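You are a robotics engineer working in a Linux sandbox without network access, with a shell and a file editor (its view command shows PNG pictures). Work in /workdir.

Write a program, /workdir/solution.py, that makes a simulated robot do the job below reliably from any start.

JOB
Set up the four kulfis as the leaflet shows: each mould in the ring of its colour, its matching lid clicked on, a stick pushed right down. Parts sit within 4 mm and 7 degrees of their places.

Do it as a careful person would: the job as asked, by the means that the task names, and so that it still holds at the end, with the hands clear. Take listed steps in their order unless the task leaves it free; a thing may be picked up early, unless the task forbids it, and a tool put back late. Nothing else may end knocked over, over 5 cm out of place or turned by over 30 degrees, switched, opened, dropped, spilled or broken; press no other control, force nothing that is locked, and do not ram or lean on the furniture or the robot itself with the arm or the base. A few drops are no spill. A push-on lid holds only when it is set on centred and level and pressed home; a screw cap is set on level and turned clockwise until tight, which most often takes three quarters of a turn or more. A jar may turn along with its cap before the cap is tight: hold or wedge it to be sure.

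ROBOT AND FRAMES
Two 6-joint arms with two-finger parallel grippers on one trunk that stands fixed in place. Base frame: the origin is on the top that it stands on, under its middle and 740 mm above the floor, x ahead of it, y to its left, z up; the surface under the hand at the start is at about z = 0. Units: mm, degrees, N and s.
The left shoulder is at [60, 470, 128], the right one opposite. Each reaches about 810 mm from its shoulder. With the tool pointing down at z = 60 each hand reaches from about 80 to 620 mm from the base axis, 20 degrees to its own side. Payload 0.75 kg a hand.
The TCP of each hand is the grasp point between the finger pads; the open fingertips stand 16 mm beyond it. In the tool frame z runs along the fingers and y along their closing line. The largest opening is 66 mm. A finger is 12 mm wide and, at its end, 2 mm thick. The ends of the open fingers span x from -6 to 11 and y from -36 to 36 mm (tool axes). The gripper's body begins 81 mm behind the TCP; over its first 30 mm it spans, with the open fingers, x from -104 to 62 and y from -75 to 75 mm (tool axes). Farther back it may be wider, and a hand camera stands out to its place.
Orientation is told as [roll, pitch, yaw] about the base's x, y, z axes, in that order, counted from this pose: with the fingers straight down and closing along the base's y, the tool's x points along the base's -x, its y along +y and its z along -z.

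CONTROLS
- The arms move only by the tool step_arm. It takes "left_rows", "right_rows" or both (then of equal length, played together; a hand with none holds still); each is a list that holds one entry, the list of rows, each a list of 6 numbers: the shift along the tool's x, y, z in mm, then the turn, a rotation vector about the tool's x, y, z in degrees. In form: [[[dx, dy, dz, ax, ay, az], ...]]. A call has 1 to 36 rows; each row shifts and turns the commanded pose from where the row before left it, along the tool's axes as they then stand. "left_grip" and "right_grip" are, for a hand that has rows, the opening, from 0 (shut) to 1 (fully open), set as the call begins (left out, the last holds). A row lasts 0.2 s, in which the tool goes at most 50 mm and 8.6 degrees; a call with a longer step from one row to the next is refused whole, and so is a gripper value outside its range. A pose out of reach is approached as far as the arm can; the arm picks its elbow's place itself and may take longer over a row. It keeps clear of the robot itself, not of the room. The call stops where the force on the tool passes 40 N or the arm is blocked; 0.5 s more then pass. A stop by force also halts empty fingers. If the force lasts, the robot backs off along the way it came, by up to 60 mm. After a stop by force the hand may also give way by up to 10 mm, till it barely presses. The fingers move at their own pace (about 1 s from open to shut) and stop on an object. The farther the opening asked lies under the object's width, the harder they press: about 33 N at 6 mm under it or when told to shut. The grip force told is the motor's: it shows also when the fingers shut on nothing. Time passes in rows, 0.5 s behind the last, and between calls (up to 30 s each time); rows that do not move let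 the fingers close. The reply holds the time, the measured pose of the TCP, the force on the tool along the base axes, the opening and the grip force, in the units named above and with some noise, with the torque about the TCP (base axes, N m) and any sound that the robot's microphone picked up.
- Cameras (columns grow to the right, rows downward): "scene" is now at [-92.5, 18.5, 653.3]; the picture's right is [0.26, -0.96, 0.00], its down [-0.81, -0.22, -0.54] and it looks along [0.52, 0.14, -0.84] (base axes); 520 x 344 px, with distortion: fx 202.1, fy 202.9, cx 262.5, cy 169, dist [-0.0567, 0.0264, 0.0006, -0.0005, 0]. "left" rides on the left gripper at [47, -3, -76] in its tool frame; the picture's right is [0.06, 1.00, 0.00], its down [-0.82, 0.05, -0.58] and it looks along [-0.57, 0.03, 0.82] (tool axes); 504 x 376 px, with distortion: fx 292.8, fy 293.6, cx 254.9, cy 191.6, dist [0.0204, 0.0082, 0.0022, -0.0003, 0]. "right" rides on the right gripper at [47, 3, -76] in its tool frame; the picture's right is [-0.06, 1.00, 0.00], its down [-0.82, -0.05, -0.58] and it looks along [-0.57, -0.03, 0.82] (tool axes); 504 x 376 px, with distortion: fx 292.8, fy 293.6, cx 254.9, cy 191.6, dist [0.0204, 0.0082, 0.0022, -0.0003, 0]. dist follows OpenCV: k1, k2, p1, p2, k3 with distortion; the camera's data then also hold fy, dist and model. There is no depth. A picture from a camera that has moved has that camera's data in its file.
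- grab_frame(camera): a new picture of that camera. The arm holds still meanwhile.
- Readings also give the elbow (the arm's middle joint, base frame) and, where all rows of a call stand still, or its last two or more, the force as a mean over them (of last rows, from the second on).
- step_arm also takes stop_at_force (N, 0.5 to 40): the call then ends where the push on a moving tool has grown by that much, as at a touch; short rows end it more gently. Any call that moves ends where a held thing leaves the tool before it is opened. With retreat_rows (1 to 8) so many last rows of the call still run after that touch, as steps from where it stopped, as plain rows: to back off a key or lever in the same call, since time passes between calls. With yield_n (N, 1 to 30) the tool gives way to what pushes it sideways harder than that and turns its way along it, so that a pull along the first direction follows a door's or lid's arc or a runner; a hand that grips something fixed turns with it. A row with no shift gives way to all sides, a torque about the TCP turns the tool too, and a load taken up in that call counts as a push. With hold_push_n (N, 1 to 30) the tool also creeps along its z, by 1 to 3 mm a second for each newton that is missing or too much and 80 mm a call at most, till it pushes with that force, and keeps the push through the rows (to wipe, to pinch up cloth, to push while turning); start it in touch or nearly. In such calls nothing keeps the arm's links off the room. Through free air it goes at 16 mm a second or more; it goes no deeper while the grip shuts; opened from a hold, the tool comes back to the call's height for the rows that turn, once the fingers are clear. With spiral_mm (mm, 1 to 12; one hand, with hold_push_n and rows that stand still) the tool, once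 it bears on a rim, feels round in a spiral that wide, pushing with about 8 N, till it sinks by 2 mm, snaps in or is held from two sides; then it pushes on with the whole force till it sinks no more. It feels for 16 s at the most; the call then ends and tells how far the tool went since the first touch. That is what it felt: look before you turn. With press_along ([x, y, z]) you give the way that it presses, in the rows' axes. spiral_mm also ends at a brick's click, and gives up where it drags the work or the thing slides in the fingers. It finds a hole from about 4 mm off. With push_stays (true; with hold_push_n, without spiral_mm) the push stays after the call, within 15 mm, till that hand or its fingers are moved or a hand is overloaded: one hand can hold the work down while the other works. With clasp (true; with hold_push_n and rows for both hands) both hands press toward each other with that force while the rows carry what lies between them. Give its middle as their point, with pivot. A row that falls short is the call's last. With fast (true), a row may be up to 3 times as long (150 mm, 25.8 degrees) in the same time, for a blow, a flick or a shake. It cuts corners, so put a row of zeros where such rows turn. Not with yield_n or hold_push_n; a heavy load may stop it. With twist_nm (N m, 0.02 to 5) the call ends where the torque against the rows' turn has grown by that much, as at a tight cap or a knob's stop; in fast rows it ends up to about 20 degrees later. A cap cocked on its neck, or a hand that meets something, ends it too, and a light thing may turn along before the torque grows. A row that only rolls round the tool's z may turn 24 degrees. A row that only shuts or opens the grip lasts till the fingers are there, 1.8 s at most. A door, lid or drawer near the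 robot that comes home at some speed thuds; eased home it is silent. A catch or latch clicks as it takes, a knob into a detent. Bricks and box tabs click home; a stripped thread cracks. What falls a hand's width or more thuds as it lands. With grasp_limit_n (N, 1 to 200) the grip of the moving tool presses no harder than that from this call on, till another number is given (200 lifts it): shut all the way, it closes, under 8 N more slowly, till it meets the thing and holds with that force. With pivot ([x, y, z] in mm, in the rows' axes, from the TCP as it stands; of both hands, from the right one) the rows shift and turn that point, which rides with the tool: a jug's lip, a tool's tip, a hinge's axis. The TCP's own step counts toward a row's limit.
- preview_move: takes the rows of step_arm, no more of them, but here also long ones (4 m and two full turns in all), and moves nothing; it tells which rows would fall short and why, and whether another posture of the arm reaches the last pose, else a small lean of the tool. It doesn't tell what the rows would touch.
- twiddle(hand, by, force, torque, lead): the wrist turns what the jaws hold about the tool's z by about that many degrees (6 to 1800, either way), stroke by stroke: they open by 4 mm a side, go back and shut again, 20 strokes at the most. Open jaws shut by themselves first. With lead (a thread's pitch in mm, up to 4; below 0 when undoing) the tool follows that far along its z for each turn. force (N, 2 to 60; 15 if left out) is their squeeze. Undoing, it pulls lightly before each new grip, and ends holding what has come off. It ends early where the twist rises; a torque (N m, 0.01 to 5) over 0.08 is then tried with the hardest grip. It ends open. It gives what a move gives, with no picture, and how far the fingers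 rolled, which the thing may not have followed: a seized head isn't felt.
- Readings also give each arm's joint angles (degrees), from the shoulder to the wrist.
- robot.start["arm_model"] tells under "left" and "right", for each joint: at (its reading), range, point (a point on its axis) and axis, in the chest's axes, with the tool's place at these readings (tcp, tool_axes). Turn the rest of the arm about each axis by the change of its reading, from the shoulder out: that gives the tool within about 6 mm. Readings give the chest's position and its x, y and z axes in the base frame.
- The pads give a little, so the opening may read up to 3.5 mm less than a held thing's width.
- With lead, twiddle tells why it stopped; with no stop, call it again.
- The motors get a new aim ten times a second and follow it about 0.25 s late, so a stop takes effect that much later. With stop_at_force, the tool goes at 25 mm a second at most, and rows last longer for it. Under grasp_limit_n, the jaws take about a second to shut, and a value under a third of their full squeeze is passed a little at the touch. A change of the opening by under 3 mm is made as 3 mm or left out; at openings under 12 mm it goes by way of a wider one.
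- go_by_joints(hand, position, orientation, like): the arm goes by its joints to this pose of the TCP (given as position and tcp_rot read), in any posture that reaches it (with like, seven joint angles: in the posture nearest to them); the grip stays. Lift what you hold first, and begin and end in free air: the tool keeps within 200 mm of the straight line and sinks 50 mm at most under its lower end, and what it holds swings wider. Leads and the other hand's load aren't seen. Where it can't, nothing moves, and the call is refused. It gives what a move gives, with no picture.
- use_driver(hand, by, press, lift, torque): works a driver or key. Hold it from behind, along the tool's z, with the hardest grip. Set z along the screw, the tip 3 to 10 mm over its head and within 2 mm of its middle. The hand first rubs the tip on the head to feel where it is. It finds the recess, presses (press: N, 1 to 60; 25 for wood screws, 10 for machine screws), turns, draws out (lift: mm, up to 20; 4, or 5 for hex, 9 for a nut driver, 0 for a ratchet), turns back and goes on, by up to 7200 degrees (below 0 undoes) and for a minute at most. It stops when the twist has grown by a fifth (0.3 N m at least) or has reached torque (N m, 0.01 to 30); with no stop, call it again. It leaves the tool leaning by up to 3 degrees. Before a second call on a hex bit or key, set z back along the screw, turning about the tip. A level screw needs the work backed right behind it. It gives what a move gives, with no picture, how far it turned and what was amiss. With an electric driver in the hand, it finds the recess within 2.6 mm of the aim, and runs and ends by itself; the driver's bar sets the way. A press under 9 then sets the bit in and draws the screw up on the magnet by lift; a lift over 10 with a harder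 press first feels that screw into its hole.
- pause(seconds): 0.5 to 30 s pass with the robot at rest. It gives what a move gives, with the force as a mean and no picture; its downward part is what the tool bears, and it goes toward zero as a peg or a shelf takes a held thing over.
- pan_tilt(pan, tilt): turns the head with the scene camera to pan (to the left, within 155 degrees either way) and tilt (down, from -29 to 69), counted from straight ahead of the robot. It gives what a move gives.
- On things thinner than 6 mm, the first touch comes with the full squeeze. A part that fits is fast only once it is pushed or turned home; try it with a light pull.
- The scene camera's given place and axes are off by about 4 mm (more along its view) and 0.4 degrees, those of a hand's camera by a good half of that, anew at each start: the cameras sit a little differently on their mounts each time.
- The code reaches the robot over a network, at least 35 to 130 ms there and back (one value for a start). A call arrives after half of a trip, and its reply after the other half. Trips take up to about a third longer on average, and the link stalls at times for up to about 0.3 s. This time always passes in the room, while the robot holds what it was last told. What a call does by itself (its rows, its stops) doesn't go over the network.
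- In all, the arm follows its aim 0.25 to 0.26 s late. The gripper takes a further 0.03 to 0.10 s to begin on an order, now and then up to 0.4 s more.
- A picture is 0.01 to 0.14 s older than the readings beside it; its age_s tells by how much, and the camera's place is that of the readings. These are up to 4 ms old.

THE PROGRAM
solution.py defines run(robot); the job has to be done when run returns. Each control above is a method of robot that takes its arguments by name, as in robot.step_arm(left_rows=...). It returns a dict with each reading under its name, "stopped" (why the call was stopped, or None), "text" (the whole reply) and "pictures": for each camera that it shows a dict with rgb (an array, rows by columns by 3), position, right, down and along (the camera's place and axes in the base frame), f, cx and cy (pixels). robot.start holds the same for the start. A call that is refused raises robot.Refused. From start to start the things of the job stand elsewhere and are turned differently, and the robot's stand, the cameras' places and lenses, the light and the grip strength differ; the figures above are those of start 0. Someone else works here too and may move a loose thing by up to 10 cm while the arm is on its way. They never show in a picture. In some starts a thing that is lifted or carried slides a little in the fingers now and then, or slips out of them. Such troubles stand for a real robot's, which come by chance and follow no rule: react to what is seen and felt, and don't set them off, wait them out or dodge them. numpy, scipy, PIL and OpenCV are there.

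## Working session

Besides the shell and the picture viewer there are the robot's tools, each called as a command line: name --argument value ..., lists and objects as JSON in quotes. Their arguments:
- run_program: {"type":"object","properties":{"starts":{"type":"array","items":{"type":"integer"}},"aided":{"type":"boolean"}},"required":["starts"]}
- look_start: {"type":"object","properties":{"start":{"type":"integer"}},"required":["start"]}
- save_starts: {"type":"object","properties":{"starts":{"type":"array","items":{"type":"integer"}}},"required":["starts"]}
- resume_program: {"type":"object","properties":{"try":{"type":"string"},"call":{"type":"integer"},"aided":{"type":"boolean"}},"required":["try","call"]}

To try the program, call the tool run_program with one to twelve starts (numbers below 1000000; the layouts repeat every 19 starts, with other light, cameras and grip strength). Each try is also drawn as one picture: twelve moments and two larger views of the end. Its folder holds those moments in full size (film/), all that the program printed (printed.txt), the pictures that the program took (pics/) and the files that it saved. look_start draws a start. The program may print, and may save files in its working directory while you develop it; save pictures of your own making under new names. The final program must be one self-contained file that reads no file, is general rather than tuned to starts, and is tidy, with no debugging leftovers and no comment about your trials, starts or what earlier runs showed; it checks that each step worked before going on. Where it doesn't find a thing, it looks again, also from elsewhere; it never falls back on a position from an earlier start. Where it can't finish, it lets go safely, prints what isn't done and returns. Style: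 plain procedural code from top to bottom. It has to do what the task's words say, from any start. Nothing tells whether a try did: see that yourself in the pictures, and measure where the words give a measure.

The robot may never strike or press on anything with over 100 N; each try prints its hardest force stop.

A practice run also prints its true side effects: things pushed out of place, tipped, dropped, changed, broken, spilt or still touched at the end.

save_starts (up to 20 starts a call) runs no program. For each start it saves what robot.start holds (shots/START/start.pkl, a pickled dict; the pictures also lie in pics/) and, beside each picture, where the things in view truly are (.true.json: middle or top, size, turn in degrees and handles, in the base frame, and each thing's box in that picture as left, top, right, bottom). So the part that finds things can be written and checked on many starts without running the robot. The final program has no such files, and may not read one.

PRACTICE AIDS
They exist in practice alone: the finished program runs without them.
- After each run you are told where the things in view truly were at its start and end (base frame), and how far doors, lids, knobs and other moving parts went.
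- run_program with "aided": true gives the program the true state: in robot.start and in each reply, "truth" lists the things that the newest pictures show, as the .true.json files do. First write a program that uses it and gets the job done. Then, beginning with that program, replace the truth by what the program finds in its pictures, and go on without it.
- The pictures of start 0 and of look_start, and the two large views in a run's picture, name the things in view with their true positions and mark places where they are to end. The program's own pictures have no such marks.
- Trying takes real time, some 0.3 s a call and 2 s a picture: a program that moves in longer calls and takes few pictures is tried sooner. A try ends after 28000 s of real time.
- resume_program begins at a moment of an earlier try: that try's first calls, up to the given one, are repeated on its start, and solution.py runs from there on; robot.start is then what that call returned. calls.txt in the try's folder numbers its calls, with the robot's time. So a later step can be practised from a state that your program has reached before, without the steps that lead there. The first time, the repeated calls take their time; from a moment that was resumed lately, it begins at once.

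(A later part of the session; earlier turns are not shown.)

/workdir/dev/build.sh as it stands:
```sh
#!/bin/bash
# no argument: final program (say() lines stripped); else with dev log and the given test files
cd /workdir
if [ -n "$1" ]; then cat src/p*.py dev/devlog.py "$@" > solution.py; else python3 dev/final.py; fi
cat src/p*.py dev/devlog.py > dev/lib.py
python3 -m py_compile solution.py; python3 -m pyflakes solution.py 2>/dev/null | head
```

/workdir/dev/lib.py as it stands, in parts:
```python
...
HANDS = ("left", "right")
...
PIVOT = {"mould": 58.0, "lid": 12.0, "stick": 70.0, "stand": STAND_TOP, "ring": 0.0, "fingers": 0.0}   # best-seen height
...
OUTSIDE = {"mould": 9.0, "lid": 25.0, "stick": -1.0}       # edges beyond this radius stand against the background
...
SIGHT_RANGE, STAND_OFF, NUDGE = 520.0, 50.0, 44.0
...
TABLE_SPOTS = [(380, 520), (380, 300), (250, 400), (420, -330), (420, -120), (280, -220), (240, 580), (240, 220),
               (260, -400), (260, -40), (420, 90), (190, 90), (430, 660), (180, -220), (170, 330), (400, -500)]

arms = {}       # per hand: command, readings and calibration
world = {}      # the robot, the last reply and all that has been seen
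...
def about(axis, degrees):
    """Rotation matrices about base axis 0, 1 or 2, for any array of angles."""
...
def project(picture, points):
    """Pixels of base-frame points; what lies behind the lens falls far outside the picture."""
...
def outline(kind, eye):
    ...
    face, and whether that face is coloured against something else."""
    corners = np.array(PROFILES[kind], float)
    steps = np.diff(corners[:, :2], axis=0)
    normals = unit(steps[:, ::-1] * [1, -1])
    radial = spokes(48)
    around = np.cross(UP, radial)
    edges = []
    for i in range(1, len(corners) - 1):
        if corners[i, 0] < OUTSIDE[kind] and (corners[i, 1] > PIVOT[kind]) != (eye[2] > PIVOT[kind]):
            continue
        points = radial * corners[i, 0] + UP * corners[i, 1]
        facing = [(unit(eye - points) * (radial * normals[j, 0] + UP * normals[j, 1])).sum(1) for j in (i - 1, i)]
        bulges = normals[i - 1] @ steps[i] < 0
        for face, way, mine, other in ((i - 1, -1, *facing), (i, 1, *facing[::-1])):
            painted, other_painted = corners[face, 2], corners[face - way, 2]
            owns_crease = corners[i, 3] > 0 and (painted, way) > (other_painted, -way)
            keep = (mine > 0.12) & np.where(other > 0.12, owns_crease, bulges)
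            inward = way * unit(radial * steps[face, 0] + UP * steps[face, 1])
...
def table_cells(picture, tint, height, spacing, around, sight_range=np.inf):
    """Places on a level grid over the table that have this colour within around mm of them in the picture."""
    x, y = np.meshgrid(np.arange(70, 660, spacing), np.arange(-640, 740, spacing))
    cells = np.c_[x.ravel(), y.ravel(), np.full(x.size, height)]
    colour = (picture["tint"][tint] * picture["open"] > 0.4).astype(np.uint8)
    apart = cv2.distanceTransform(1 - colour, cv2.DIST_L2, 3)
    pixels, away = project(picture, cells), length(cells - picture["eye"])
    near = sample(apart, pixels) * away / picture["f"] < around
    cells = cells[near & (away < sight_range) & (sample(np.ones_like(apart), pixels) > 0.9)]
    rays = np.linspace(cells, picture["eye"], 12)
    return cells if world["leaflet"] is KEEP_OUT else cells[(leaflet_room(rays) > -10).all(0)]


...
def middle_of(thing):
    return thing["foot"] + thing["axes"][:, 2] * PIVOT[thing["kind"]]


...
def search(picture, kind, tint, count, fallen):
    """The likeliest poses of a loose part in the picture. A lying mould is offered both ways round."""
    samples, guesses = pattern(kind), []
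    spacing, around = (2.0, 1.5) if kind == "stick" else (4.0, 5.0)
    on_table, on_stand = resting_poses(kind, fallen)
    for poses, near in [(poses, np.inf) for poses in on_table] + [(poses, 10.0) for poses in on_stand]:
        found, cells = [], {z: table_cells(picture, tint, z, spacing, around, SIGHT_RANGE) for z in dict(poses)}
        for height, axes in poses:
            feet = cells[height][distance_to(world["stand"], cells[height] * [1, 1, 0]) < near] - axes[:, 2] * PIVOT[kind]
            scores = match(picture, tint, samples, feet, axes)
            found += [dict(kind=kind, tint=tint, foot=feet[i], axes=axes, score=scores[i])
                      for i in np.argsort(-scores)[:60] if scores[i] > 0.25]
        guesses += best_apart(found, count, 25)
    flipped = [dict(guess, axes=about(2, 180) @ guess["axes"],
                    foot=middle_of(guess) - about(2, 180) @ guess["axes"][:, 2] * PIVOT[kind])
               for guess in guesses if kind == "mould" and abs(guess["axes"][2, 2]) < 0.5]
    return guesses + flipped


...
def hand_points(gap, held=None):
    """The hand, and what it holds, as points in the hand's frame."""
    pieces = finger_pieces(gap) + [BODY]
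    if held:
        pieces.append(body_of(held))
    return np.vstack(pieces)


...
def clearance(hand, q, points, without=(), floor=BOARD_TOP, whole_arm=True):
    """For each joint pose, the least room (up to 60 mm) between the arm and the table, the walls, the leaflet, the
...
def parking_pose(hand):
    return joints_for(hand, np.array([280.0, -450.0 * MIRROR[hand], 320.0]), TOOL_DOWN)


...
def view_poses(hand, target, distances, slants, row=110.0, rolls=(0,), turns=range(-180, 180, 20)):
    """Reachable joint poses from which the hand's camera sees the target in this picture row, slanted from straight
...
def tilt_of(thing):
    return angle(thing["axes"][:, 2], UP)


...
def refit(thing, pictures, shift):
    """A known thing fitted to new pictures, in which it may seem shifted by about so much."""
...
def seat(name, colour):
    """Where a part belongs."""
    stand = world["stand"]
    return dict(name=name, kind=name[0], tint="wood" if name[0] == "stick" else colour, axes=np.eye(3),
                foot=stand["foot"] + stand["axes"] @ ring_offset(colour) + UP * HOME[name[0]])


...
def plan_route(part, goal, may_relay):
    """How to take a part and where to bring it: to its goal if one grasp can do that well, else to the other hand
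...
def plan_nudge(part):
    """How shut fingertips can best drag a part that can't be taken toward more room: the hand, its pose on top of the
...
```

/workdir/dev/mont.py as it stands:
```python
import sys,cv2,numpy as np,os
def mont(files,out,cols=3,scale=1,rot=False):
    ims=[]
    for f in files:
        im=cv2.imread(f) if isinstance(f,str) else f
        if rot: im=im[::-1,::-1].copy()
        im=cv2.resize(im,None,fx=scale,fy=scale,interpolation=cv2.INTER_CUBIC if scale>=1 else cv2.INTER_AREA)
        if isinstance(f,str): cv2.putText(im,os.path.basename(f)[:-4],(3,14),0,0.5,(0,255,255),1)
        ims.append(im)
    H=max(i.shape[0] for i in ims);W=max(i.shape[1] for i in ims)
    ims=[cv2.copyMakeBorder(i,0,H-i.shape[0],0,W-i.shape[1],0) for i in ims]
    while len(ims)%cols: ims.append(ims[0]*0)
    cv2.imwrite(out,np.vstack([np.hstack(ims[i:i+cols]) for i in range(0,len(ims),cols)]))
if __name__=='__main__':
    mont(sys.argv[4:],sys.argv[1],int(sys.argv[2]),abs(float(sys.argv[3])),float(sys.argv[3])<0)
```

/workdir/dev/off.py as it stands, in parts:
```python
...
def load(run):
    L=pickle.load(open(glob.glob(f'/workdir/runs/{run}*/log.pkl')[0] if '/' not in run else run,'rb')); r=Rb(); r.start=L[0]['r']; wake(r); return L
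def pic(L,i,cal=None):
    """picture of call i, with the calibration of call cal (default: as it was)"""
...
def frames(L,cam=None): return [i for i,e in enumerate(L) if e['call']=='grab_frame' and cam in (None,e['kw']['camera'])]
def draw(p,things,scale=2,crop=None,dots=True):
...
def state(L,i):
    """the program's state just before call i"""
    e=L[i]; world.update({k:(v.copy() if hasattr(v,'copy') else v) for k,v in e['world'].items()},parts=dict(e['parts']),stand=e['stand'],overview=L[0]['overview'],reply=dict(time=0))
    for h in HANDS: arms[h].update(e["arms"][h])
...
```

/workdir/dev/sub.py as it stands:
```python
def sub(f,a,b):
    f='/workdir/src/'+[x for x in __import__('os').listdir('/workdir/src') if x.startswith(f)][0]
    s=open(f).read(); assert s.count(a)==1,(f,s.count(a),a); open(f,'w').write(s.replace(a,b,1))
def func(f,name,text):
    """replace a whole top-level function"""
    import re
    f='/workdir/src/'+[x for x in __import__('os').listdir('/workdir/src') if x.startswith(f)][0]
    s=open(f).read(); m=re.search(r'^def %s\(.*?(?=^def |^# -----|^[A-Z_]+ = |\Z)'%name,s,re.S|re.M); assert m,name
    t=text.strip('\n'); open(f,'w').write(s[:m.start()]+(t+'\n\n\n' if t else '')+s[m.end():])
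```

```bash
cd /workdir; python3 dev/drops.py 027 short
```

```text
## 027_start20 All four kulfis are set up. t 1936
   mould brown #189: l0 DROP found(503,445,22 t94) l-100>table l-50
   lid brown #267: r-20>table DROP | found(297,35,11 t1) l0
   lid pink #328: l40 l-20
   stick brown #496: l60 l-40 DROP found(486,41,6 t90) r70>table l70 l-60
   stick pink #616: r70 DROP found(488,3,6 t90) r-90>waisttable r-70
   stick green #768: r60 DROP found(508,-19,6 t90) found(508,-20,6 t90) found(509,-21,6 t90) r-90
   stick yellow #866: r-50 DROP NOTFOUND#966
   stick yellow #973: NOTFOUND#1058 | found(572,-151,6 t90) r-80
## 027_start21 All four kulfis are set up. t 1298
   lid brown #347: r-20 DROP found(348,-235,12 t175) r170>otherhand NOAPPR1#424 r-160>otherhand NOAPPR2#432 r160>otherhand meeting#444
## 027_start23 All four kulfis are set up. t 1979
   mould yellow #76: l20 DROP found(392,410,30 t85) noroute l-60
   lid green #419: r-20 DROP found(372,-77,12 t180) r170>otherhand meeting#469
   stick brown #575: r-50 NOAPPR1#582 r-50 DROP found(428,25,6 t90) r-110>waisttable r-60
   stick pink #686: r-40 DROP found(479,-114,6 t90) r-90>table NOAPPR1#769 r90>table NOAPPR1#780 r-90>table MISSED#801 r90>table NOAPPR1#813 r-90>table
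   stick green #845: r-30 DROP found(484,-158,6 t90) r60 MISSED#897 r60 MISSED#919 noroute
   stick pink #1003: r-60 NOAPPR1#1014 r60
## 027_start24 Not done: pink mould, pink lid, pink stick t 1568
   mould pink #56: l-50 DROP NOTFOUND#161
   mould pink #280: NOTFOUND#373 | NOTFOUND#465 | NOTFOUND#557 GIVEUP#557
   stick brown #696: r-30 DROP found(457,-172,6 t90) r-100>table r-60
## 027_start26 Not done: brown stick t 1874
   mould yellow #48: l-30 NOAPPR1#54 found(358,360,30 t84)
   mould pink #101: l0 DROP found(431,23,20 t85) noroute noroute noroute noroute
   mould pink #294: noroute | noroute l-100>table l-50
   lid green #424: r-20 DROP found(378,-104,13 t180) r160>otherhand meeting#468
   stick yellow #580: r-20 DROP found(415,-131,6 t90) r-100>table r-60
   stick green #685: r-10 DROP found(425,-196,6 t90) noroute
   stick pink #716: r-10 DROP found(413,-210,6 t90) noroute found(421,-194,6 t90) r-90
   stick brown #859: r-10 DROP found(403,-138,6 t90) noroute
   stick green #888: found(402,-138,6 t90) r-110>table r-60
   stick brown #968: noroute | noroute | noroute GIVEUP#991
## 027_start27 Not done: pink stick t 2276
   mould green #48: l-60 DROP found(427,143,20 t84) noroute l60
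   mould brown #124: l0 DROP found(397,243,21 t83) l-90>waisttable l-50
   mould yellow #237: l0 NOAPPR1#244 l50 DROP found(283,427,28 t83) l40
   lid yellow #467: l60 l-50
   stick yellow #510: l50 l-30 DROP found(430,108,52 t90) l120>table l-60
   stick pink #707: r-50 DROP found(474,-64,6 t90) noroute
   stick brown #743: r-40 DROP NOTFOUND#850
   stick pink #850: r70 NOAPPR2#862 r-70 NOAPPR1#875 r70 NOAPPR2#888 r-70 NOAPPR1#901 r70 notin notin notin
   stick pink #1060: l80 notin notin notin
   stick brown #1126: found(446,-33,6 t90) r-110>table r-60
   stick pink #1210: l-80 notin notin notin GIVEUP#1282
## 027_start31 Not done: brown stick t 1651
   stick pink #521: r-30 DROP found(449,-83,6 t90) r-110>table r-60
   stick brown #624: r-30 DROP found(467,-138,6 t90) found(467,-138,6 t90) found(467,-139,6 t90) found(467,-137,6 t90) found(466,-137,6 t90) found(467,-138,6 t90) | found(467,-137,6 t90) found(466,-134,15 t90) found(467,-138,6 t90) found(467,-139,6 t90) found(467,-137,6 t90) | found(466,-137,6 t90) found(467,-138,6 t90) found(464,-
## 027_start32 All four kulfis are set up. t 1511
   mould pink #134: l0 DROP found(463,299,21 t87) noroute noroute noroute noroute noroute
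   mould pink #262: l-100>table l40
   lid brown #418: r-30 SLIP found(424,-240,17 t0) r-30
   lid yellow #475: r-10>table DROP | found(289,-100,17 t16) l30 l-10
   stick yellow #537: r-10>otherhand meeting#549 DROP | found(434,-197,6 t90) r70>table l60 l-60
   stick brown #749: found(582,-161,6 t90) r80 DROP found(591,-128,6 t90) r100>table r-60
## 027_start34 Not done: yellow mould, yellow lid, yellow stick t 1883
   mould pink #104: l10 DROP found(287,399,46 t0) l0 SLIP found(426,166,18 t83) l-100>table l-50
   mould brown #253: l0 DROP found(403,671,17 t84) l100>table l-50 SLIP found(359,316,37 t0) l0
   mould yellow #364: l120>table DROP | found(203,562,19 t84) l120>table SLIP | NOTFOUND#477 | NOTFOUND#574 GIVEUP#574
   lid green #574: r-30 DROP found(363,-1,17 t150) l150>otherhand meeting#620
   lid pink #659: r-20 DROP found(288,-14,13 t147) found(280,-7,25 t129) r-90 NOAPPR1#713 r-90 NOAPPR2#726 r-90 NOAPPR1#733 r130>otherhand meeting#746
   stick green #823: r-30 DROP found(405,-30,-3 t90) r-100>table r-60
   stick pink #934: r-20 MISSED#947 r-20 NOAPPR1#955 r-20 DROP found(383,-142,6 t90) r50
## 027_start35 Not done: yellow mould, yellow lid, yellow stick t 1536
   mould yellow #109: l10 DROP NOTFOUND#199
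   mould pink #212: l-80>waisttable DROP | found(278,70,39 t179) r-130>waisttable r120>waisttable r-50
   mould green #380: l-80>waisttable DROP | found(420,135,68 t84) l50
   mould yellow #437: NOTFOUND#522 | NOTFOUND#606 GIVEUP#606
## 027_start37 All four kulfis are set up. t 1300
   lid pink #238: r-40 NOAPPR1#245 r-40
   stick brown #378: r60 DROP found(537,-201,6 t90) r-60 MISSED#419 r60 MISSED#441 r-60 notin
   stick green #607: r-40 DROP found(447,-292,-3 t90) r-60 NOAPPR1#640 r50
## 027_start38 All four kulfis are set up. t 1556
   mould brown #123: l0 DROP found(512,582,39 t179) l120>waisttable l-50
   lid brown #425: r-20>table DROP | found(351,-156,17 t1) l40 l-40
   stick brown #491: r-20>otherhand meeting#505 DROP | found(454,-95,-3 t90) l70 l70
   stick pink #564: r60 DROP found(560,-184,6 t90) r-90>table r60 NOAPPR1#624 found(479,-189,70 t0) r60
   stick green #689: found(210,-250,9 t90) r-60 DROP found(244,-100,6 t90) r80
```

View /workdir/runs/027_start35/film.png

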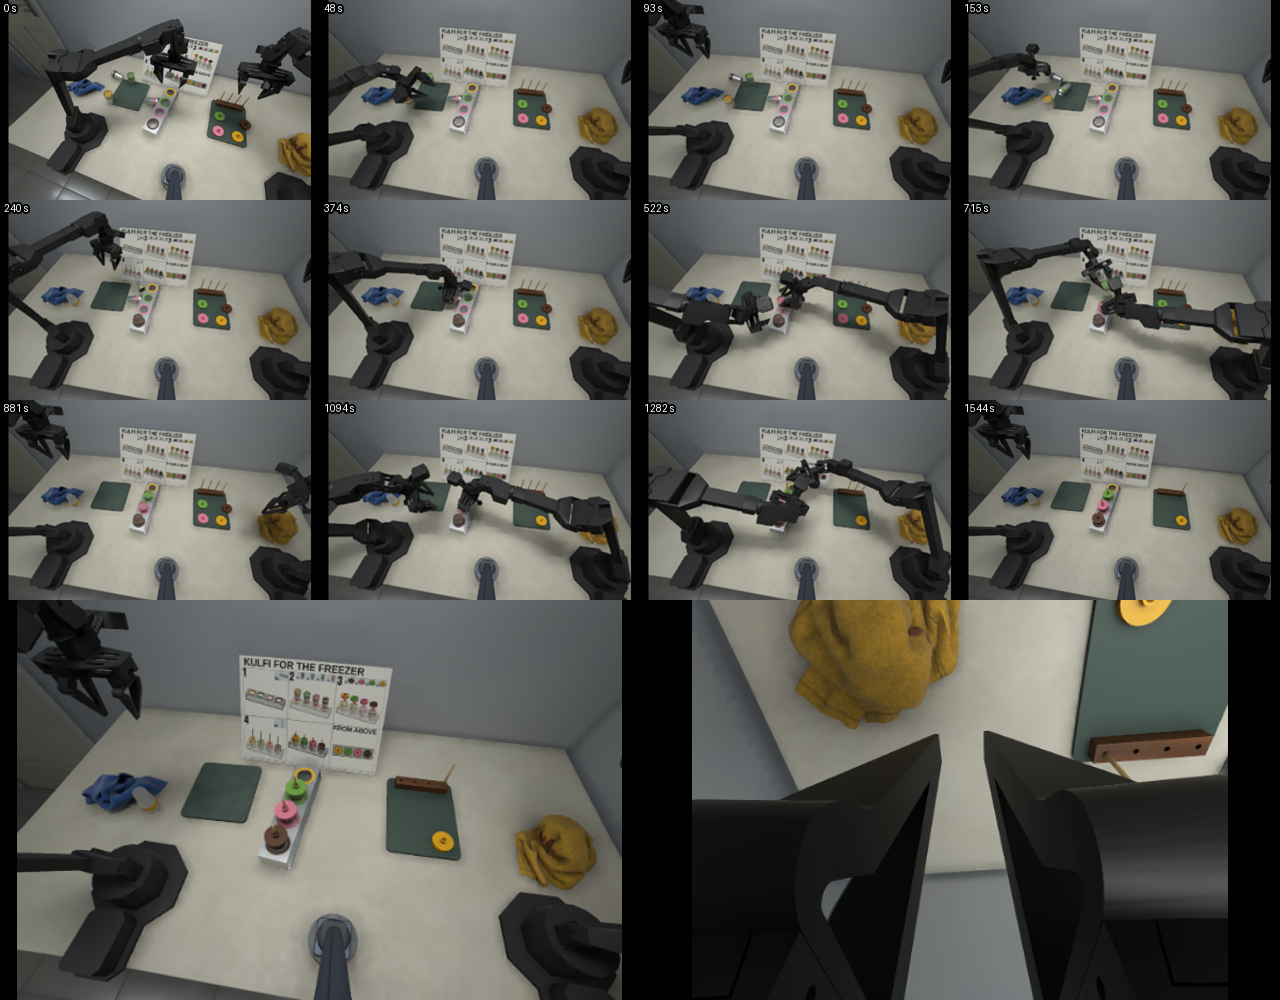

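```bash
cd /workdir; cat dev/off.py; ./py - <<'E'
from off import *
L=load('runs/027_start35/log.pkl')
for i in frames(L):
    if 115<i<200:
        t=[t for t in L[i]['r'].get('truth',[]) if t['name']=='mango mould']
        if t: print(i, L[i]['kw'], t[0]['centre'], t[0]['tilt'], t[0]['yaw'], t[0].get('box'))
E
```

```text
import sys; sys.path.insert(0,'/workdir/dev')
from lib import *; import lib
from mont import mont
import glob
class Rb: pass
def load(run):
    L=pickle.load(open(glob.glob(f'/workdir/runs/{run}*/log.pkl')[0] if '/' not in run else run,'rb')); r=Rb(); r.start=L[0]['r']; wake(r); return L
def pic(L,i,cal=None):
    """picture of call i, with the calibration of call cal (default: as it was)"""
    e=L[i]; c=e['kw']['camera']
    for h in HANDS:
        arms[h].update(e['arms'][h])
        if cal is not None: arms[h].update({k:L[cal]['arms'][h][k] for k in ('zero','mount','tip')})
    world['parts']=dict(e['parts']); world['stand']=e['stand']
    if not world['white'].get(c):
        world['white'][c]=[white_of(x['r']['pictures'][c]['rgb'].astype(np.float32)) for x in L[1:] if 'pictures' in x['r'] and x['call']=='grab_frame' and x['kw']['camera']==c][:8]
    p=develop(c,e['r']['pictures'][c]); p['truth']=true_parts(e['r'].get('truth',[])); p['i']=i; return p
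def frames(L,cam=None): return [i for i,e in enumerate(L) if e['call']=='grab_frame' and cam in (None,e['kw']['camera'])]
def draw(p,things,scale=2,crop=None,dots=True):
    im=cv2.resize(np.clip((p['rgb']/255)**0.8*255,0,255).astype(np.uint8)[...,::-1],None,fx=scale,fy=scale,interpolation=cv2.INTER_CUBIC)
    for t in things if dots else ():
        for tint,e in edges_of(t,p):
            for u,k in zip(project(p,e[:,:3]),e[:,9]):
                if abs(u).max()<2000: cv2.circle(im,tuple(np.round((u+0.5)*scale-0.5).astype(int)),1 if scale>1.4 else 0,(0,0,255) if k else (255,80,0),-1)
    if crop:
        u=(project(p,things[0]['foot']+things[0]['axes'][:,2]*HEIGHT[things[0]['kind']]/2)*scale).astype(int); h=int(crop*scale)
        u=np.clip(u,0,[im.shape[1],im.shape[0]])
        im=cv2.copyMakeBorder(im,h,h,h,h,0)[u[1]:u[1]+2*h,u[0]:u[0]+2*h]
    im=im[::-1,::-1].copy(); cv2.putText(im,str(p.get('i','')),(3,14),0,0.5,(0,255,255),1); return im
def tilt(t): return angle(t['axes'][:,2],UP)
def state(L,i):
    """the program's state just before call i"""
    e=L[i]; world.update({k:(v.copy() if hasattr(v,'copy') else v) for k,v in e['world'].items()},parts=dict(e['parts']),stand=e['stand'],overview=L[0]['overview'],reply=dict(time=0))
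    for h in HANDS: arms[h].update(e["arms"][h])
lib.note=print
116 {'camera': 'left'} [259.0, 438.0, 49.0] 0 161.0 None
118 {'camera': 'left'} [259.0, 438.0, 49.0] 0 161.0 None
```

```bash
cd /workdir; ./py - <<'E'
from off import *
L=load('runs/027_start35/log.pkl')
ims=[]
for i in frames(L):
    if 119<i<620:
        t=[t for t in L[i]['r'].get('truth',[]) if t['name']=='mango mould']
        if t: print(i, L[i]['kw'], t[0])
for i in frames(L,'left'):
    if 119<i<200:
        p=pic(L,i); u=project(p,np.array([260,590,25.]))
        if 0<u[0]<504 and 0<u[1]<300: ims.append(draw(p,[],1))
print(len(ims))
mont(ims[:6],'v/a.png',3,1)
E
```

```text
5
```

View /workdir/v/a.png

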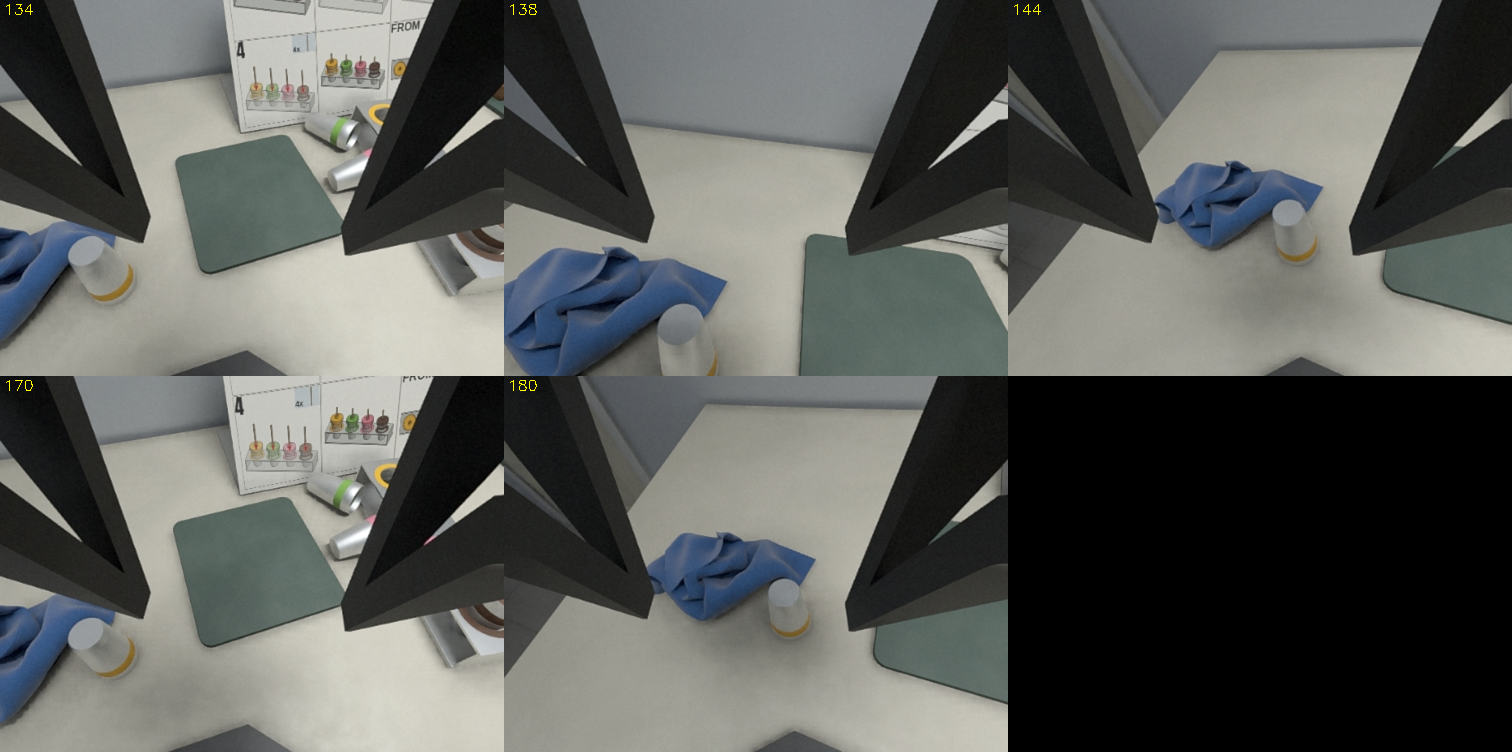

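```bash
cd /workdir; ./py - <<'E'
from off import *
L=load('runs/027_start35/log.pkl')
ims=[]
for i in (134,144,170,180):
    state(L,i); p=pic(L,i)
    g=search(p,'mould','yellow',3,True)
    fs=[refit({**x,'name':('mould','yellow'),'hidden below':-50},[p],7.0) for x in g]
    print(i,[(middle_of(x).round(),round(tilt_of(x)),round(x['score'],2),round(f['support'],2),f['seen']) for x,f in zip(g,fs)])
    up=[f for f in fs if tilt_of(f)>150]
    if up: ims.append(draw(p,up[:1],4,45))
mont(ims,'v/a.png',4,1)
E
```

```text
134 [(array([246., 528.,  25.]), 84, np.float64(0.61), np.float64(0.13), 188), (array([242., 556.,  25.]), 84, np.float64(0.35), np.float64(0.12), 161), (array([274., 524.,  25.]), 84, np.float64(0.29), np.float64(0.13), 170), (array([250., 560.,  26.]), 180, np.float64(0.28), np.float64(0.07), 186), (array([398., 156.,  74.]), 84, np.float64(0.69), np.float64(0.4), 72), (array([382., 176.,  74.]), 84, np.float64(0.57), np.float64(0.27), 93), (array([402., 148.,  67.]), 12, np.float64(0.3), np.float64(0.46), 52), (array([374., 180.,  67.]), 12, np.float64(0.27), np.float64(0.28), 79), (array([246., 528.,  25.]), 84, np.float64(0.61), np.float64(0.11), 163), (array([242., 556.,  25.]), 84, np.float64(0.35), np.float64(0.09), 164), (array([274., 524.,  25.]), 84, np.float64(0.29), np.float64(0.14), 148), (array([398., 156.,  74.]), 84, np.float64(0.69), np.float64(0.39), 90), (array([382., 176.,  74.]), 84, np.float64(0.57), np.float64(0.26), 96)]
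144 [(array([254., 528.,  25.]), 84, np.float64(0.52), np.float64(0.13), 186), (array([242., 556.,  25.]), 84, np.float64(0.42), np.float64(0.12), 188), (array([254., 528.,  25.]), 84, np.float64(0.52), np.float64(0.19), 159), (array([242., 556.,  25.]), 84, np.float64(0.42), np.float64(0.13), 164)]
170 [(array([246., 532.,  25.]), 84, np.float64(0.58), np.float64(0.13), 187), (array([246., 560.,  25.]), 84, np.float64(0.37), np.float64(0.1), 171), (array([274., 524.,  25.]), 84, np.float64(0.32), np.float64(0.14), 164), (array([254., 556.,  26.]), 180, np.float64(0.26), np.float64(0.4), 179), (array([406., 152.,  74.]), 84, np.float64(0.68), np.float64(0.37), 76), (array([390., 172.,  74.]), 84, np.float64(0.56), np.float64(0.26), 94), (array([406., 148.,  67.]), 12, np.float64(0.41), np.float64(0.45), 49), (array([386., 172.,  67.]), 12, np.float64(0.27), np.float64(0.27), 87), (array([246., 532.,  25.]), 84, np.float64(0.58), np.float64(0.12), 165), (array([246., 560.,  25.]), 84, np.float64(0.37), np.float64(0.09), 165), (array([274., 524.,  25.]), 84, np.float64(0.32), np.float64(0.12), 153), (array([406., 152.,  74.]), 84, np.float64(0.68), np.float64(0.32), 86), (array([390., 172.,  74.]), 84, np.float64(0.56), np.float64(0.22), 96)]
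180 [(array([238., 528.,  58.]), 0, np.float64(0.33), np.float64(0.05), 131), (array([254., 528.,  25.]), 84, np.float64(0.5), np.float64(0.13), 187), (array([242., 552.,  25.]), 84, np.float64(0.43), np.float64(0.12), 188), (array([254., 528.,  25.]), 84, np.float64(0.5), np.float64(0.23), 165), (array([242., 552.,  25.]), 84, np.float64(0.43), np.float64(0.22), 165)]
```

View /workdir/v/a.png

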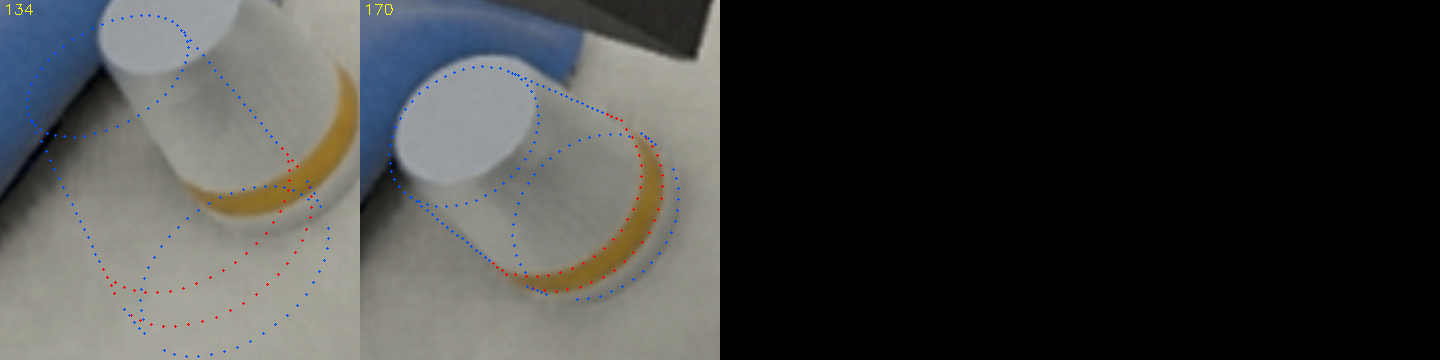

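```bash
cd /workdir; ./py - <<'E'
from sub import *
sub('p3','''        if corners[i, 0] < OUTSIDE[kind] and (corners[i, 1] > PIVOT[kind]) != (eye[2] > PIVOT[kind]):
''','''        inner = corners[i, 0] < OUTSIDE[kind] or normals[i, 0] < -0.5
        if inner and (corners[i, 1] > PIVOT[kind]) != (eye[2] > PIVOT[kind]):
''')
sub('p3','''        found, cells = [], {z: table_cells(picture, tint, z, spacing, around, SIGHT_RANGE) for z in dict(poses)}
''','''        upturned = kind == "mould" and poses[0][1][2, 2] < -0.9           # only the near half of its band shows
        found = []
        cells = {z: table_cells(picture, tint, z, spacing, around + 17 * upturned, SIGHT_RANGE) for z in dict(poses)}
''')
E
dev/build.sh dev/t_drop.py; ./py - <<'E'
from off import *
L=load('runs/027_start35/log.pkl')
ims=[]
for i in (134,144,170,180):
    state(L,i); p=pic(L,i)
    g=search(p,'mould','yellow',3,True)
    fs=[refit({**x,'name':('mould','yellow'),'hidden below':-50},[p],7.0) for x in g]
    print(i,[(middle_of(f).round(),round(tilt_of(f)),float(round(x['score'],2)),float(round(f['support'],2)),f['seen']) for x,f in zip(g,fs) if tilt_of(x)>150])
    up=[f for f in fs if tilt_of(f)>150]
    if up: ims.append(draw(p,up[:1],4,45))
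mont(ims,'v/a.png',4,1)
E
```

```text
134 [(array([270., 549.,  22.]), 180, 1.0, 0.78, 147)]
144 [(array([271., 551.,  20.]), 180, 1.0, 0.76, 160)]
170 [(array([271., 550.,  22.]), 180, 0.96, 0.78, 160)]
180 [(array([270., 550.,  24.]), 178, 0.89, 0.59, 157)]
```

View /workdir/v/a.png

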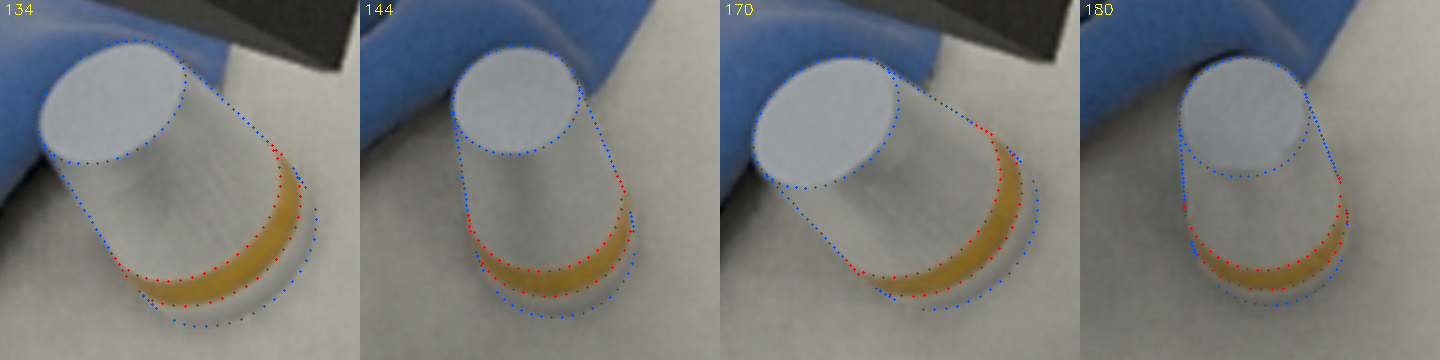

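```bash
cd /workdir; ./py - <<'E'
from sub import *
sub('p3','np.arange(70, 660, spacing), np.arange(-640, 740, spacing)','np.arange(-60, 660, spacing), np.arange(-640, 770, spacing)')
sub('p1','''(170, 330), (400, -500)]''','''(170, 330), (400, -500),
               (70, 220), (100, 660), (70, -220)]''')
E
dev/build.sh dev/t_drop.py; cat dev/cases.py | head -40; ./py - <<'E'
from off import *
import time
for run,call,name,c,yaw in (('runs/027_start24/log.pkl',280,('mould','pink'),[27,203,20],-108),('runs/027_start34/log.pkl',480,('mould','yellow'),[57,642,20],-128)):
    L=load(run); state(L,call+1)
    for h in HANDS: arms[h]['q']=parking_pose(h); arms[h]['held']=None
    axes=about(2,yaw)@about(1,84); part=dict(name=name,kind='mould',tint=name[1],axes=axes,foot=np.array(c)-axes[:,2]*40)
    world['parts'][name]=part
    t=time.time(); r=plan_route(part,seat(name,name[1]),True); print(time.time()-t)
    if r is None: print('nudge',plan_nudge(part))
    for tgt,d,s,row in ((middle_of(part),200,45,110),(np.r_[70,220,40.],320,40,125),(np.r_[100,660,40.],320,40,125),(np.r_[70,220,40.],320,22,125),(np.r_[100,660,40.],320,22,125)):
        q,sight=view_poses('left',tgt,d*np.array([1.0,1.15,1.35,1.6,1.9,2.2]),s+np.array([-12,0,12]),row,(-30,0,30),range(-120,121,15))
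        print(tgt,len(q),(clearance('left',q,hand_points(66)[::3])>20).sum() if len(q) else 0)
E
```

```text
from off import *
CASES=[('015_start0',679,('stick',0)),('015_start0',753,('stick',3)),('015_start1',482,('stick',2)),('015_start1',507,('stick',3)),('015_start12',1006,('stick',3)),
('015_start15',359,('lid','green')),('015_start15',515,('stick',0)),('015_start17',236,('mould','yellow')),('015_start18',142,('mould','green')),('015_start18',369,('stick',3)),
('015_start3',260,('mould','pink')),('015_start3',408,('stick',3)),('015_start6',1031,('stick',3))]
_L={}
def case(run,i):
    if run not in _L: _L[run]=load('/workdir/runs/%s/log.pkl'%run)
    L=_L[run]; r=Rb(); r.start=L[0]['r']; wake(r)
    state(L,min(i+1,len(L)-1)); return L
#-1 t0 route ('mould', 'pink') [ 39.29 240.83  15.82] tilt 84 6.3 left -70  seat None
2.156586170196533
[ 21.47 185.97  21.88] 391 374
[ 70. 220.  40.] 206 198
[100. 660.  40.] 139 109
[ 70. 220.  40.] 318 311
[100. 660.  40.] 237 167
#-1 t0 route ('mould', 'yellow') [ 81.49 673.35  15.82] tilt 84 23.0 left -90 waist table (array([370.  , 359.74,  15.5 ]), 84)
4.035227537155151
[ 45.98 627.89  21.88] 259 132
[ 70. 220.  40.] 217 207
[100. 660.  40.] 152 119
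[ 70. 220.  40.] 326 318
[100. 660.  40.] 258 178
```

```bash
cd /workdir; sed -n '/#850 /,$p' runs/027_start27/log.txt | grep -v "down\|touch\|pick look\|joint" | cut -c1-190 | head -70
```

```text
#850 t1426 NOTFOUND ('stick', 1) true [([299.0, 266.0, 77.0], 180), ([487.0, -66.0, 3.0], 90), ([481.0, -59.0, 10.0], 86)]
#850 t1426 ===== ('stick', 3) pink
#857 t1441   heights [(array([ 480.09, -122.01,   -0.25]), array([475.08,  -7.13,   0.7 ]), np.float64(0.63), 251), (array([ 480.1 , -122.04,   -0.25]), array([475.04,  -7.16,   0.78]), np.f
#857 t1441 route ('stick', 3) [ 480.1  -122.04   -0.25] tilt 89 8.6 right 70  seat None
#862 t1448 NO APPROACH 2
#872 t1467   heights [(array([475.12,  -8.03,   2.05]), array([ 478.79, -122.97,    1.6 ]), np.float64(0.72), 245), (array([475.12,  -8.04,   2.02]), array([ 478.79, -122.98,    1.64]), np.f
#872 t1467 route ('stick', 3) [ 478.79 -122.97    1.6 ] tilt 90 9.3 right -70  seat None
#875 t1476 NO APPROACH 1
#883 t1494   heights [(array([475.09,  -8.33,   1.77]), array([ 478.95, -123.27,    1.45]), np.float64(0.65), 243), (array([475.02,  -8.35,   1.77]), array([ 479.26, -123.27,    1.12]), np.f
#883 t1494 route ('stick', 3) [ 478.95 -123.27    1.45] tilt 90 13.5 right 70  seat None
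#888 t1500 NO APPROACH 2
#898 t1520   heights [(array([475.24,  -8.27,   2.02]), array([ 478.97, -123.2 ,    0.98]), np.float64(0.67), 243), (array([475.24,  -8.26,   2.02]), array([ 478.95, -123.19,    0.99]), np.f
#898 t1520 route ('stick', 3) [ 478.95 -123.19    0.99] tilt 89 14.3 right -70  seat None
#901 t1529 NO APPROACH 1
#909 t1546   heights [(array([475.18,  -8.28,   1.62]), array([ 478.97, -123.22,    1.12]), np.float64(0.71), 245), (array([475.17,  -8.29,   1.67]), array([ 478.96, -123.23,    1.14]), np.f
#909 t1546 route ('stick', 3) [ 478.97 -123.22    1.12] tilt 90 18.6 right 70  seat None
#925 t1563   gripped 4.6 [3.08 0.   7.32]
   !! #927 step_arm None {'heard': 'thud'}
#929 t1577   anchor ('lid', 'pink') [-4.49 -1.08  2.43] 0.18518518518518517 134 sight [-0.23 -0.82 -0.52] 192
#931 t1584   anchor ('lid', 'pink') [-2.52 -3.57 -1.2 ] 0.2247191011235955 126 sight [ 0.41 -0.75 -0.51] 192
#934 t1595   anchor ('lid', 'pink') [-1.3   4.73  1.87] 0.1736842105263158 135 sight [-0.76 -0.41 -0.51] 191
#934 t1595 NOT IN -142.5
#941 t1618   anchor ('lid', 'pink') [ 1.62 -2.19 -2.05] 0.234375 136 sight [ 0.86 -0.04 -0.51] 190
#943 t1627   anchor ('lid', 'pink') [-0.57 -4.44 -1.63] 0.23163841807909605 124 sight [ 0.41 -0.75 -0.52] 190
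#945 t1631   anchor ('lid', 'pink') [-2.27 -1.28  1.95] 0.16753926701570682 135 sight [-0.46 -0.72 -0.52] 191
#945 t1631 NOT IN -75.0
#952 t1652   anchor ('lid', 'pink') [-3.12 -0.53  2.35] 0.18324607329842932 135 sight [-0.24 -0.82 -0.52] 189
#954 t1656   anchor ('lid', 'pink') [-1.37  4.46  0.36] 0.18085106382978725 134 sight [-0.76 -0.4  -0.51] 191
#956 t1662   anchor ('lid', 'pink') [-4.67  4.05  2.62] 0.25396825396825395 134 sight [ 0.2  -0.83 -0.51] 190
#956 t1662 NOT IN -157.5
#971 t1687 ===== ('stick', 1) brown
#1060 t1823 NOTFOUND ('stick', 1) true [([299.0, 266.0, 77.0], 180), ([221.0, 61.0, 3.0], 90), ([457.0, -28.0, 12.0], 90)]
#1060 t1823 ===== ('stick', 3) pink
#1067 t1835   heights [(array([152.52,  61.91,   0.6 ]), array([267.52,  61.28,   0.93]), np.float64(0.7), 236), (array([152.58,  61.96,   0.66]), array([267.58,  61.25,   0.89]), np.float64
#1067 t1835 route ('stick', 3) [152.58  61.96   0.66] tilt 90 7.0 left 80  seat None
#1081 t1851   gripped 4.6 [0.46 0.   4.4 ]
#1085 t1864   anchor ('lid', 'pink') [-1.68 -0.68  0.92] 0.20833333333333334 136 sight [ 0.19  0.85 -0.5 ] 197
#1087 t1868   anchor ('lid', 'pink') [-2.46  3.31 -2.28] 0.1901840490797546 121 sight [ 0.79  0.28 -0.54] 197
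#1089 t1876   anchor ('lid', 'pink') [-0.82  1.07 -0.21] 0.193717277486911 135 sight [-0.46  0.74 -0.49] 196
#1089 t1876 NOT IN 67.5
#1096 t1901   anchor ('lid', 'pink') [-2.45 -1.09  1.53] 0.18848167539267016 135 sight [-0.25  0.82 -0.52] 191
#1098 t1904   anchor ('lid', 'pink') [ 0.1   2.09 -0.06] 0.17277486910994763 135 sight [-0.46  0.73 -0.51] 194
#1100 t1908   anchor ('lid', 'pink') [-2.76  1.53  1.18] 0.24083769633507854 135 sight [ 0.19  0.93 -0.31] 218
#1100 t1908 NOT IN -180.0
#1107 t1931   anchor ('lid', 'pink') [-1.9   1.24 -0.55] 0.171875 136 sight [ 0.58  0.65 -0.5 ] 197
#1109 t1936   anchor ('lid', 'pink') [-4.63 -0.5   0.69] 0.2046783625730994 125 sight [-0.25  0.81 -0.53] 200
#1112 t1947   anchor ('lid', 'pink') [-2.95  0.6  -2.63] 0.2198952879581152 135 sight [ 0.86  0.07 -0.51] 194
#1112 t1947 NOT IN 67.5
#1126 t1974 ===== ('stick', 1) brown
#1131 t1982 FOUND ('stick', 1) [445.87 -32.56   6.01] tilt 90 0.79 68 true [([299.0, 266.0, 77.0], 180), ([223.0, 58.0, 3.0], 90), ([457.0, -28.0, 12.0], 90)]
#1140 t2000   heights [(array([452.45, -83.05,  11.79]), array([440.96,  31.36,  10.17]), np.float64(0.63), 241), (array([452.45, -83.11,  11.84]), array([440.96,  31.3 ,  10.19]), np.float6
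#1140 t2000 route ('stick', 1) [440.96  31.36  10.17] tilt 89 14.8 right -110  table (array([ 129.34, -120.66,    3.  ]), 90)
#1157 t2023   gripped 4.6 [-0.61  0.   -2.91]
#1171 t2046   heights [(array([ 128.97, -119.1 ,    0.65]), array([210.05, -37.55,   0.86]), np.float64(0.69), 235), (array([ 128.96, -119.12,    0.68]), array([210.01, -37.53,   0.68]), np.
#1171 t2046 route ('stick', 1) [ 128.97 -119.1     0.65] tilt 90 3.4 right -60  seat None
#1184 t2063   gripped 4.4 [-4.51  0.    7.8 ]
#1188 t2074   anchor ('lid', 'brown') [-0.46 -2.53 -0.22] 0.7853403141361257 135 sight [-0.04 -0.85 -0.53] 191
#1188 t2074   held [ 0.23  1.78 -2.94] [-0.24  1.28] 0.90 63
#1191 t2082   anchor ('lid', 'brown') [-1.37 -2.08 -0.72] 0.8473684210526315 135 sight [ 0.73 -0.49 -0.47] 187
#1191 t2082   held [-0.66 -2.06  1.42] [ 0.15 -2.02] 0.90 63
#1203 t2098    press 6.0 [-0.1   0.32 -0.17] F [-3.5 -4.3  4.7] 
#1204 t2100    press 9.5 [ 0.39  1.14 -0.02] F [0.1 0.  8. ] 
#1205 t2101    press 13.0 [ 0.26  1.34 -0.28] F [-3.1 -2.9 12.8] 
#1210 t2108   anchor ('lid', 'brown') [ 0.11 -0.92  0.25] 0.8222222222222222 126 sight [ 0.67 -0.44 -0.6 ] 209
#1210 t2108   inspect ('stick', 1) [-0.03 -0.42  0.05] tilt 0.0 1.00 28
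#1210 t2108 ===== ('stick', 3) pink
#1217 t2122   heights [(array([153.82,  58.03,   1.58]), array([268.82,  58.5 ,   2.35]), np.float64(0.68), 241), (array([153.78,  58.01,   1.56]), array([268.78,  58.52,   2.32]), np.float6
#1217 t2122 route ('stick', 3) [153.82  58.03   1.58] tilt 90 11.0 left -80  seat None
#1233 t2147   gripped 4.6 [-1.57  0.    4.48]
#1239 t2167   anchor ('lid', 'pink') [-1.95 -0.72  0.15] 0.20359281437125748 123 sight [ 0.18  0.83 -0.53] 191
```

```bash
cd /workdir; ./py - <<'E'
from off import *
L=load('runs/027_start27/log.pkl')
last={}
for i,e in enumerate(L):
    for t in e['r'].get('truth',[]):
        if t['name'] in('pink mould lid','rose mould'):
            k=(tuple(t['centre']),t['tilt'])
            if t['name'] not in last or np.abs(np.r_[k[0],k[1]]-np.r_[last[t['name']][0],last[t['name']][1]]).max()>1.5: print(i,t['name'],k)
            last[t['name']]=k
E
grep -n "=====" runs/027_start27/log.txt | head -20
```

```text
0 rose mould ((341.0, 400.0, 49.0), 0)
0 pink mould lid ((274.0, -53.0, 20.0), 0)
219 rose mould ((339.0, 401.0, 87.0), 1)
220 rose mould ((370.0, 144.0, 126.0), 1)
223 rose mould ((371.0, 142.0, 105.0), 0)
224 rose mould ((370.0, 142.0, 103.0), 0)
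227 rose mould ((370.0, 143.0, 95.0), 0)
230 rose mould ((372.0, 140.0, 83.0), 1)
231 rose mould ((372.0, 140.0, 75.0), 1)
232 rose mould ((372.0, 140.0, 60.0), 1)
233 rose mould ((371.0, 141.0, 48.0), 0)
367 pink mould lid ((274.0, -52.0, 61.0), 0)
368 pink mould lid ((318.0, 6.0, 155.0), 8)
369 pink mould lid ((334.0, 30.0, 11.0), 0)
388 pink mould lid ((334.0, 32.0, 50.0), 0)
389 pink mould lid ((372.0, 144.0, 132.0), 0)
393 pink mould lid ((370.0, 148.0, 107.0), 0)
396 pink mould lid ((371.0, 143.0, 103.0), 1)
397 pink mould lid ((372.0, 141.0, 102.0), 1)
398 pink mould lid ((372.0, 141.0, 99.0), 1)
399 pink mould lid ((372.0, 141.0, 95.0), 1)
400 pink mould lid ((371.0, 141.0, 92.0), 1)
578 rose mould ((372.0, 141.0, 49.0), 24)
578 pink mould lid ((354.0, 143.0, 88.0), 24)
2:#48 t105 ===== ('mould', 'green') green
15:#70 t136 ===== ('mould', 'green') green
47:#124 t218 ===== ('mould', 'brown') brown
56:#141 t247 ===== ('mould', 'brown') brown
89:#206 t355 ===== ('mould', 'pink') pink
106:#237 t411 ===== ('mould', 'yellow') yellow
118:#260 t448 ===== ('mould', 'yellow') yellow
136:#293 t501 ===== ('lid', 'yellow') yellow
138:#296 t510 ===== ('lid', 'green') green
148:#313 t537 ===== ('lid', 'green') green
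172:#352 t598 ===== ('lid', 'pink') pink
182:#371 t631 ===== ('lid', 'pink') pink
206:#410 t695 ===== ('lid', 'brown') brown
216:#426 t720 ===== ('lid', 'brown') brown
239:#467 t780 ===== ('lid', 'yellow') yellow
268:#510 t861 ===== ('stick', 2) yellow
278:#531 t900 ===== ('stick', 2) yellow
320:#631 t1062 ===== ('stick', 0) green
329:#652 t1101 ===== ('stick', 0) green
361:#707 t1195 ===== ('stick', 3) pink
```

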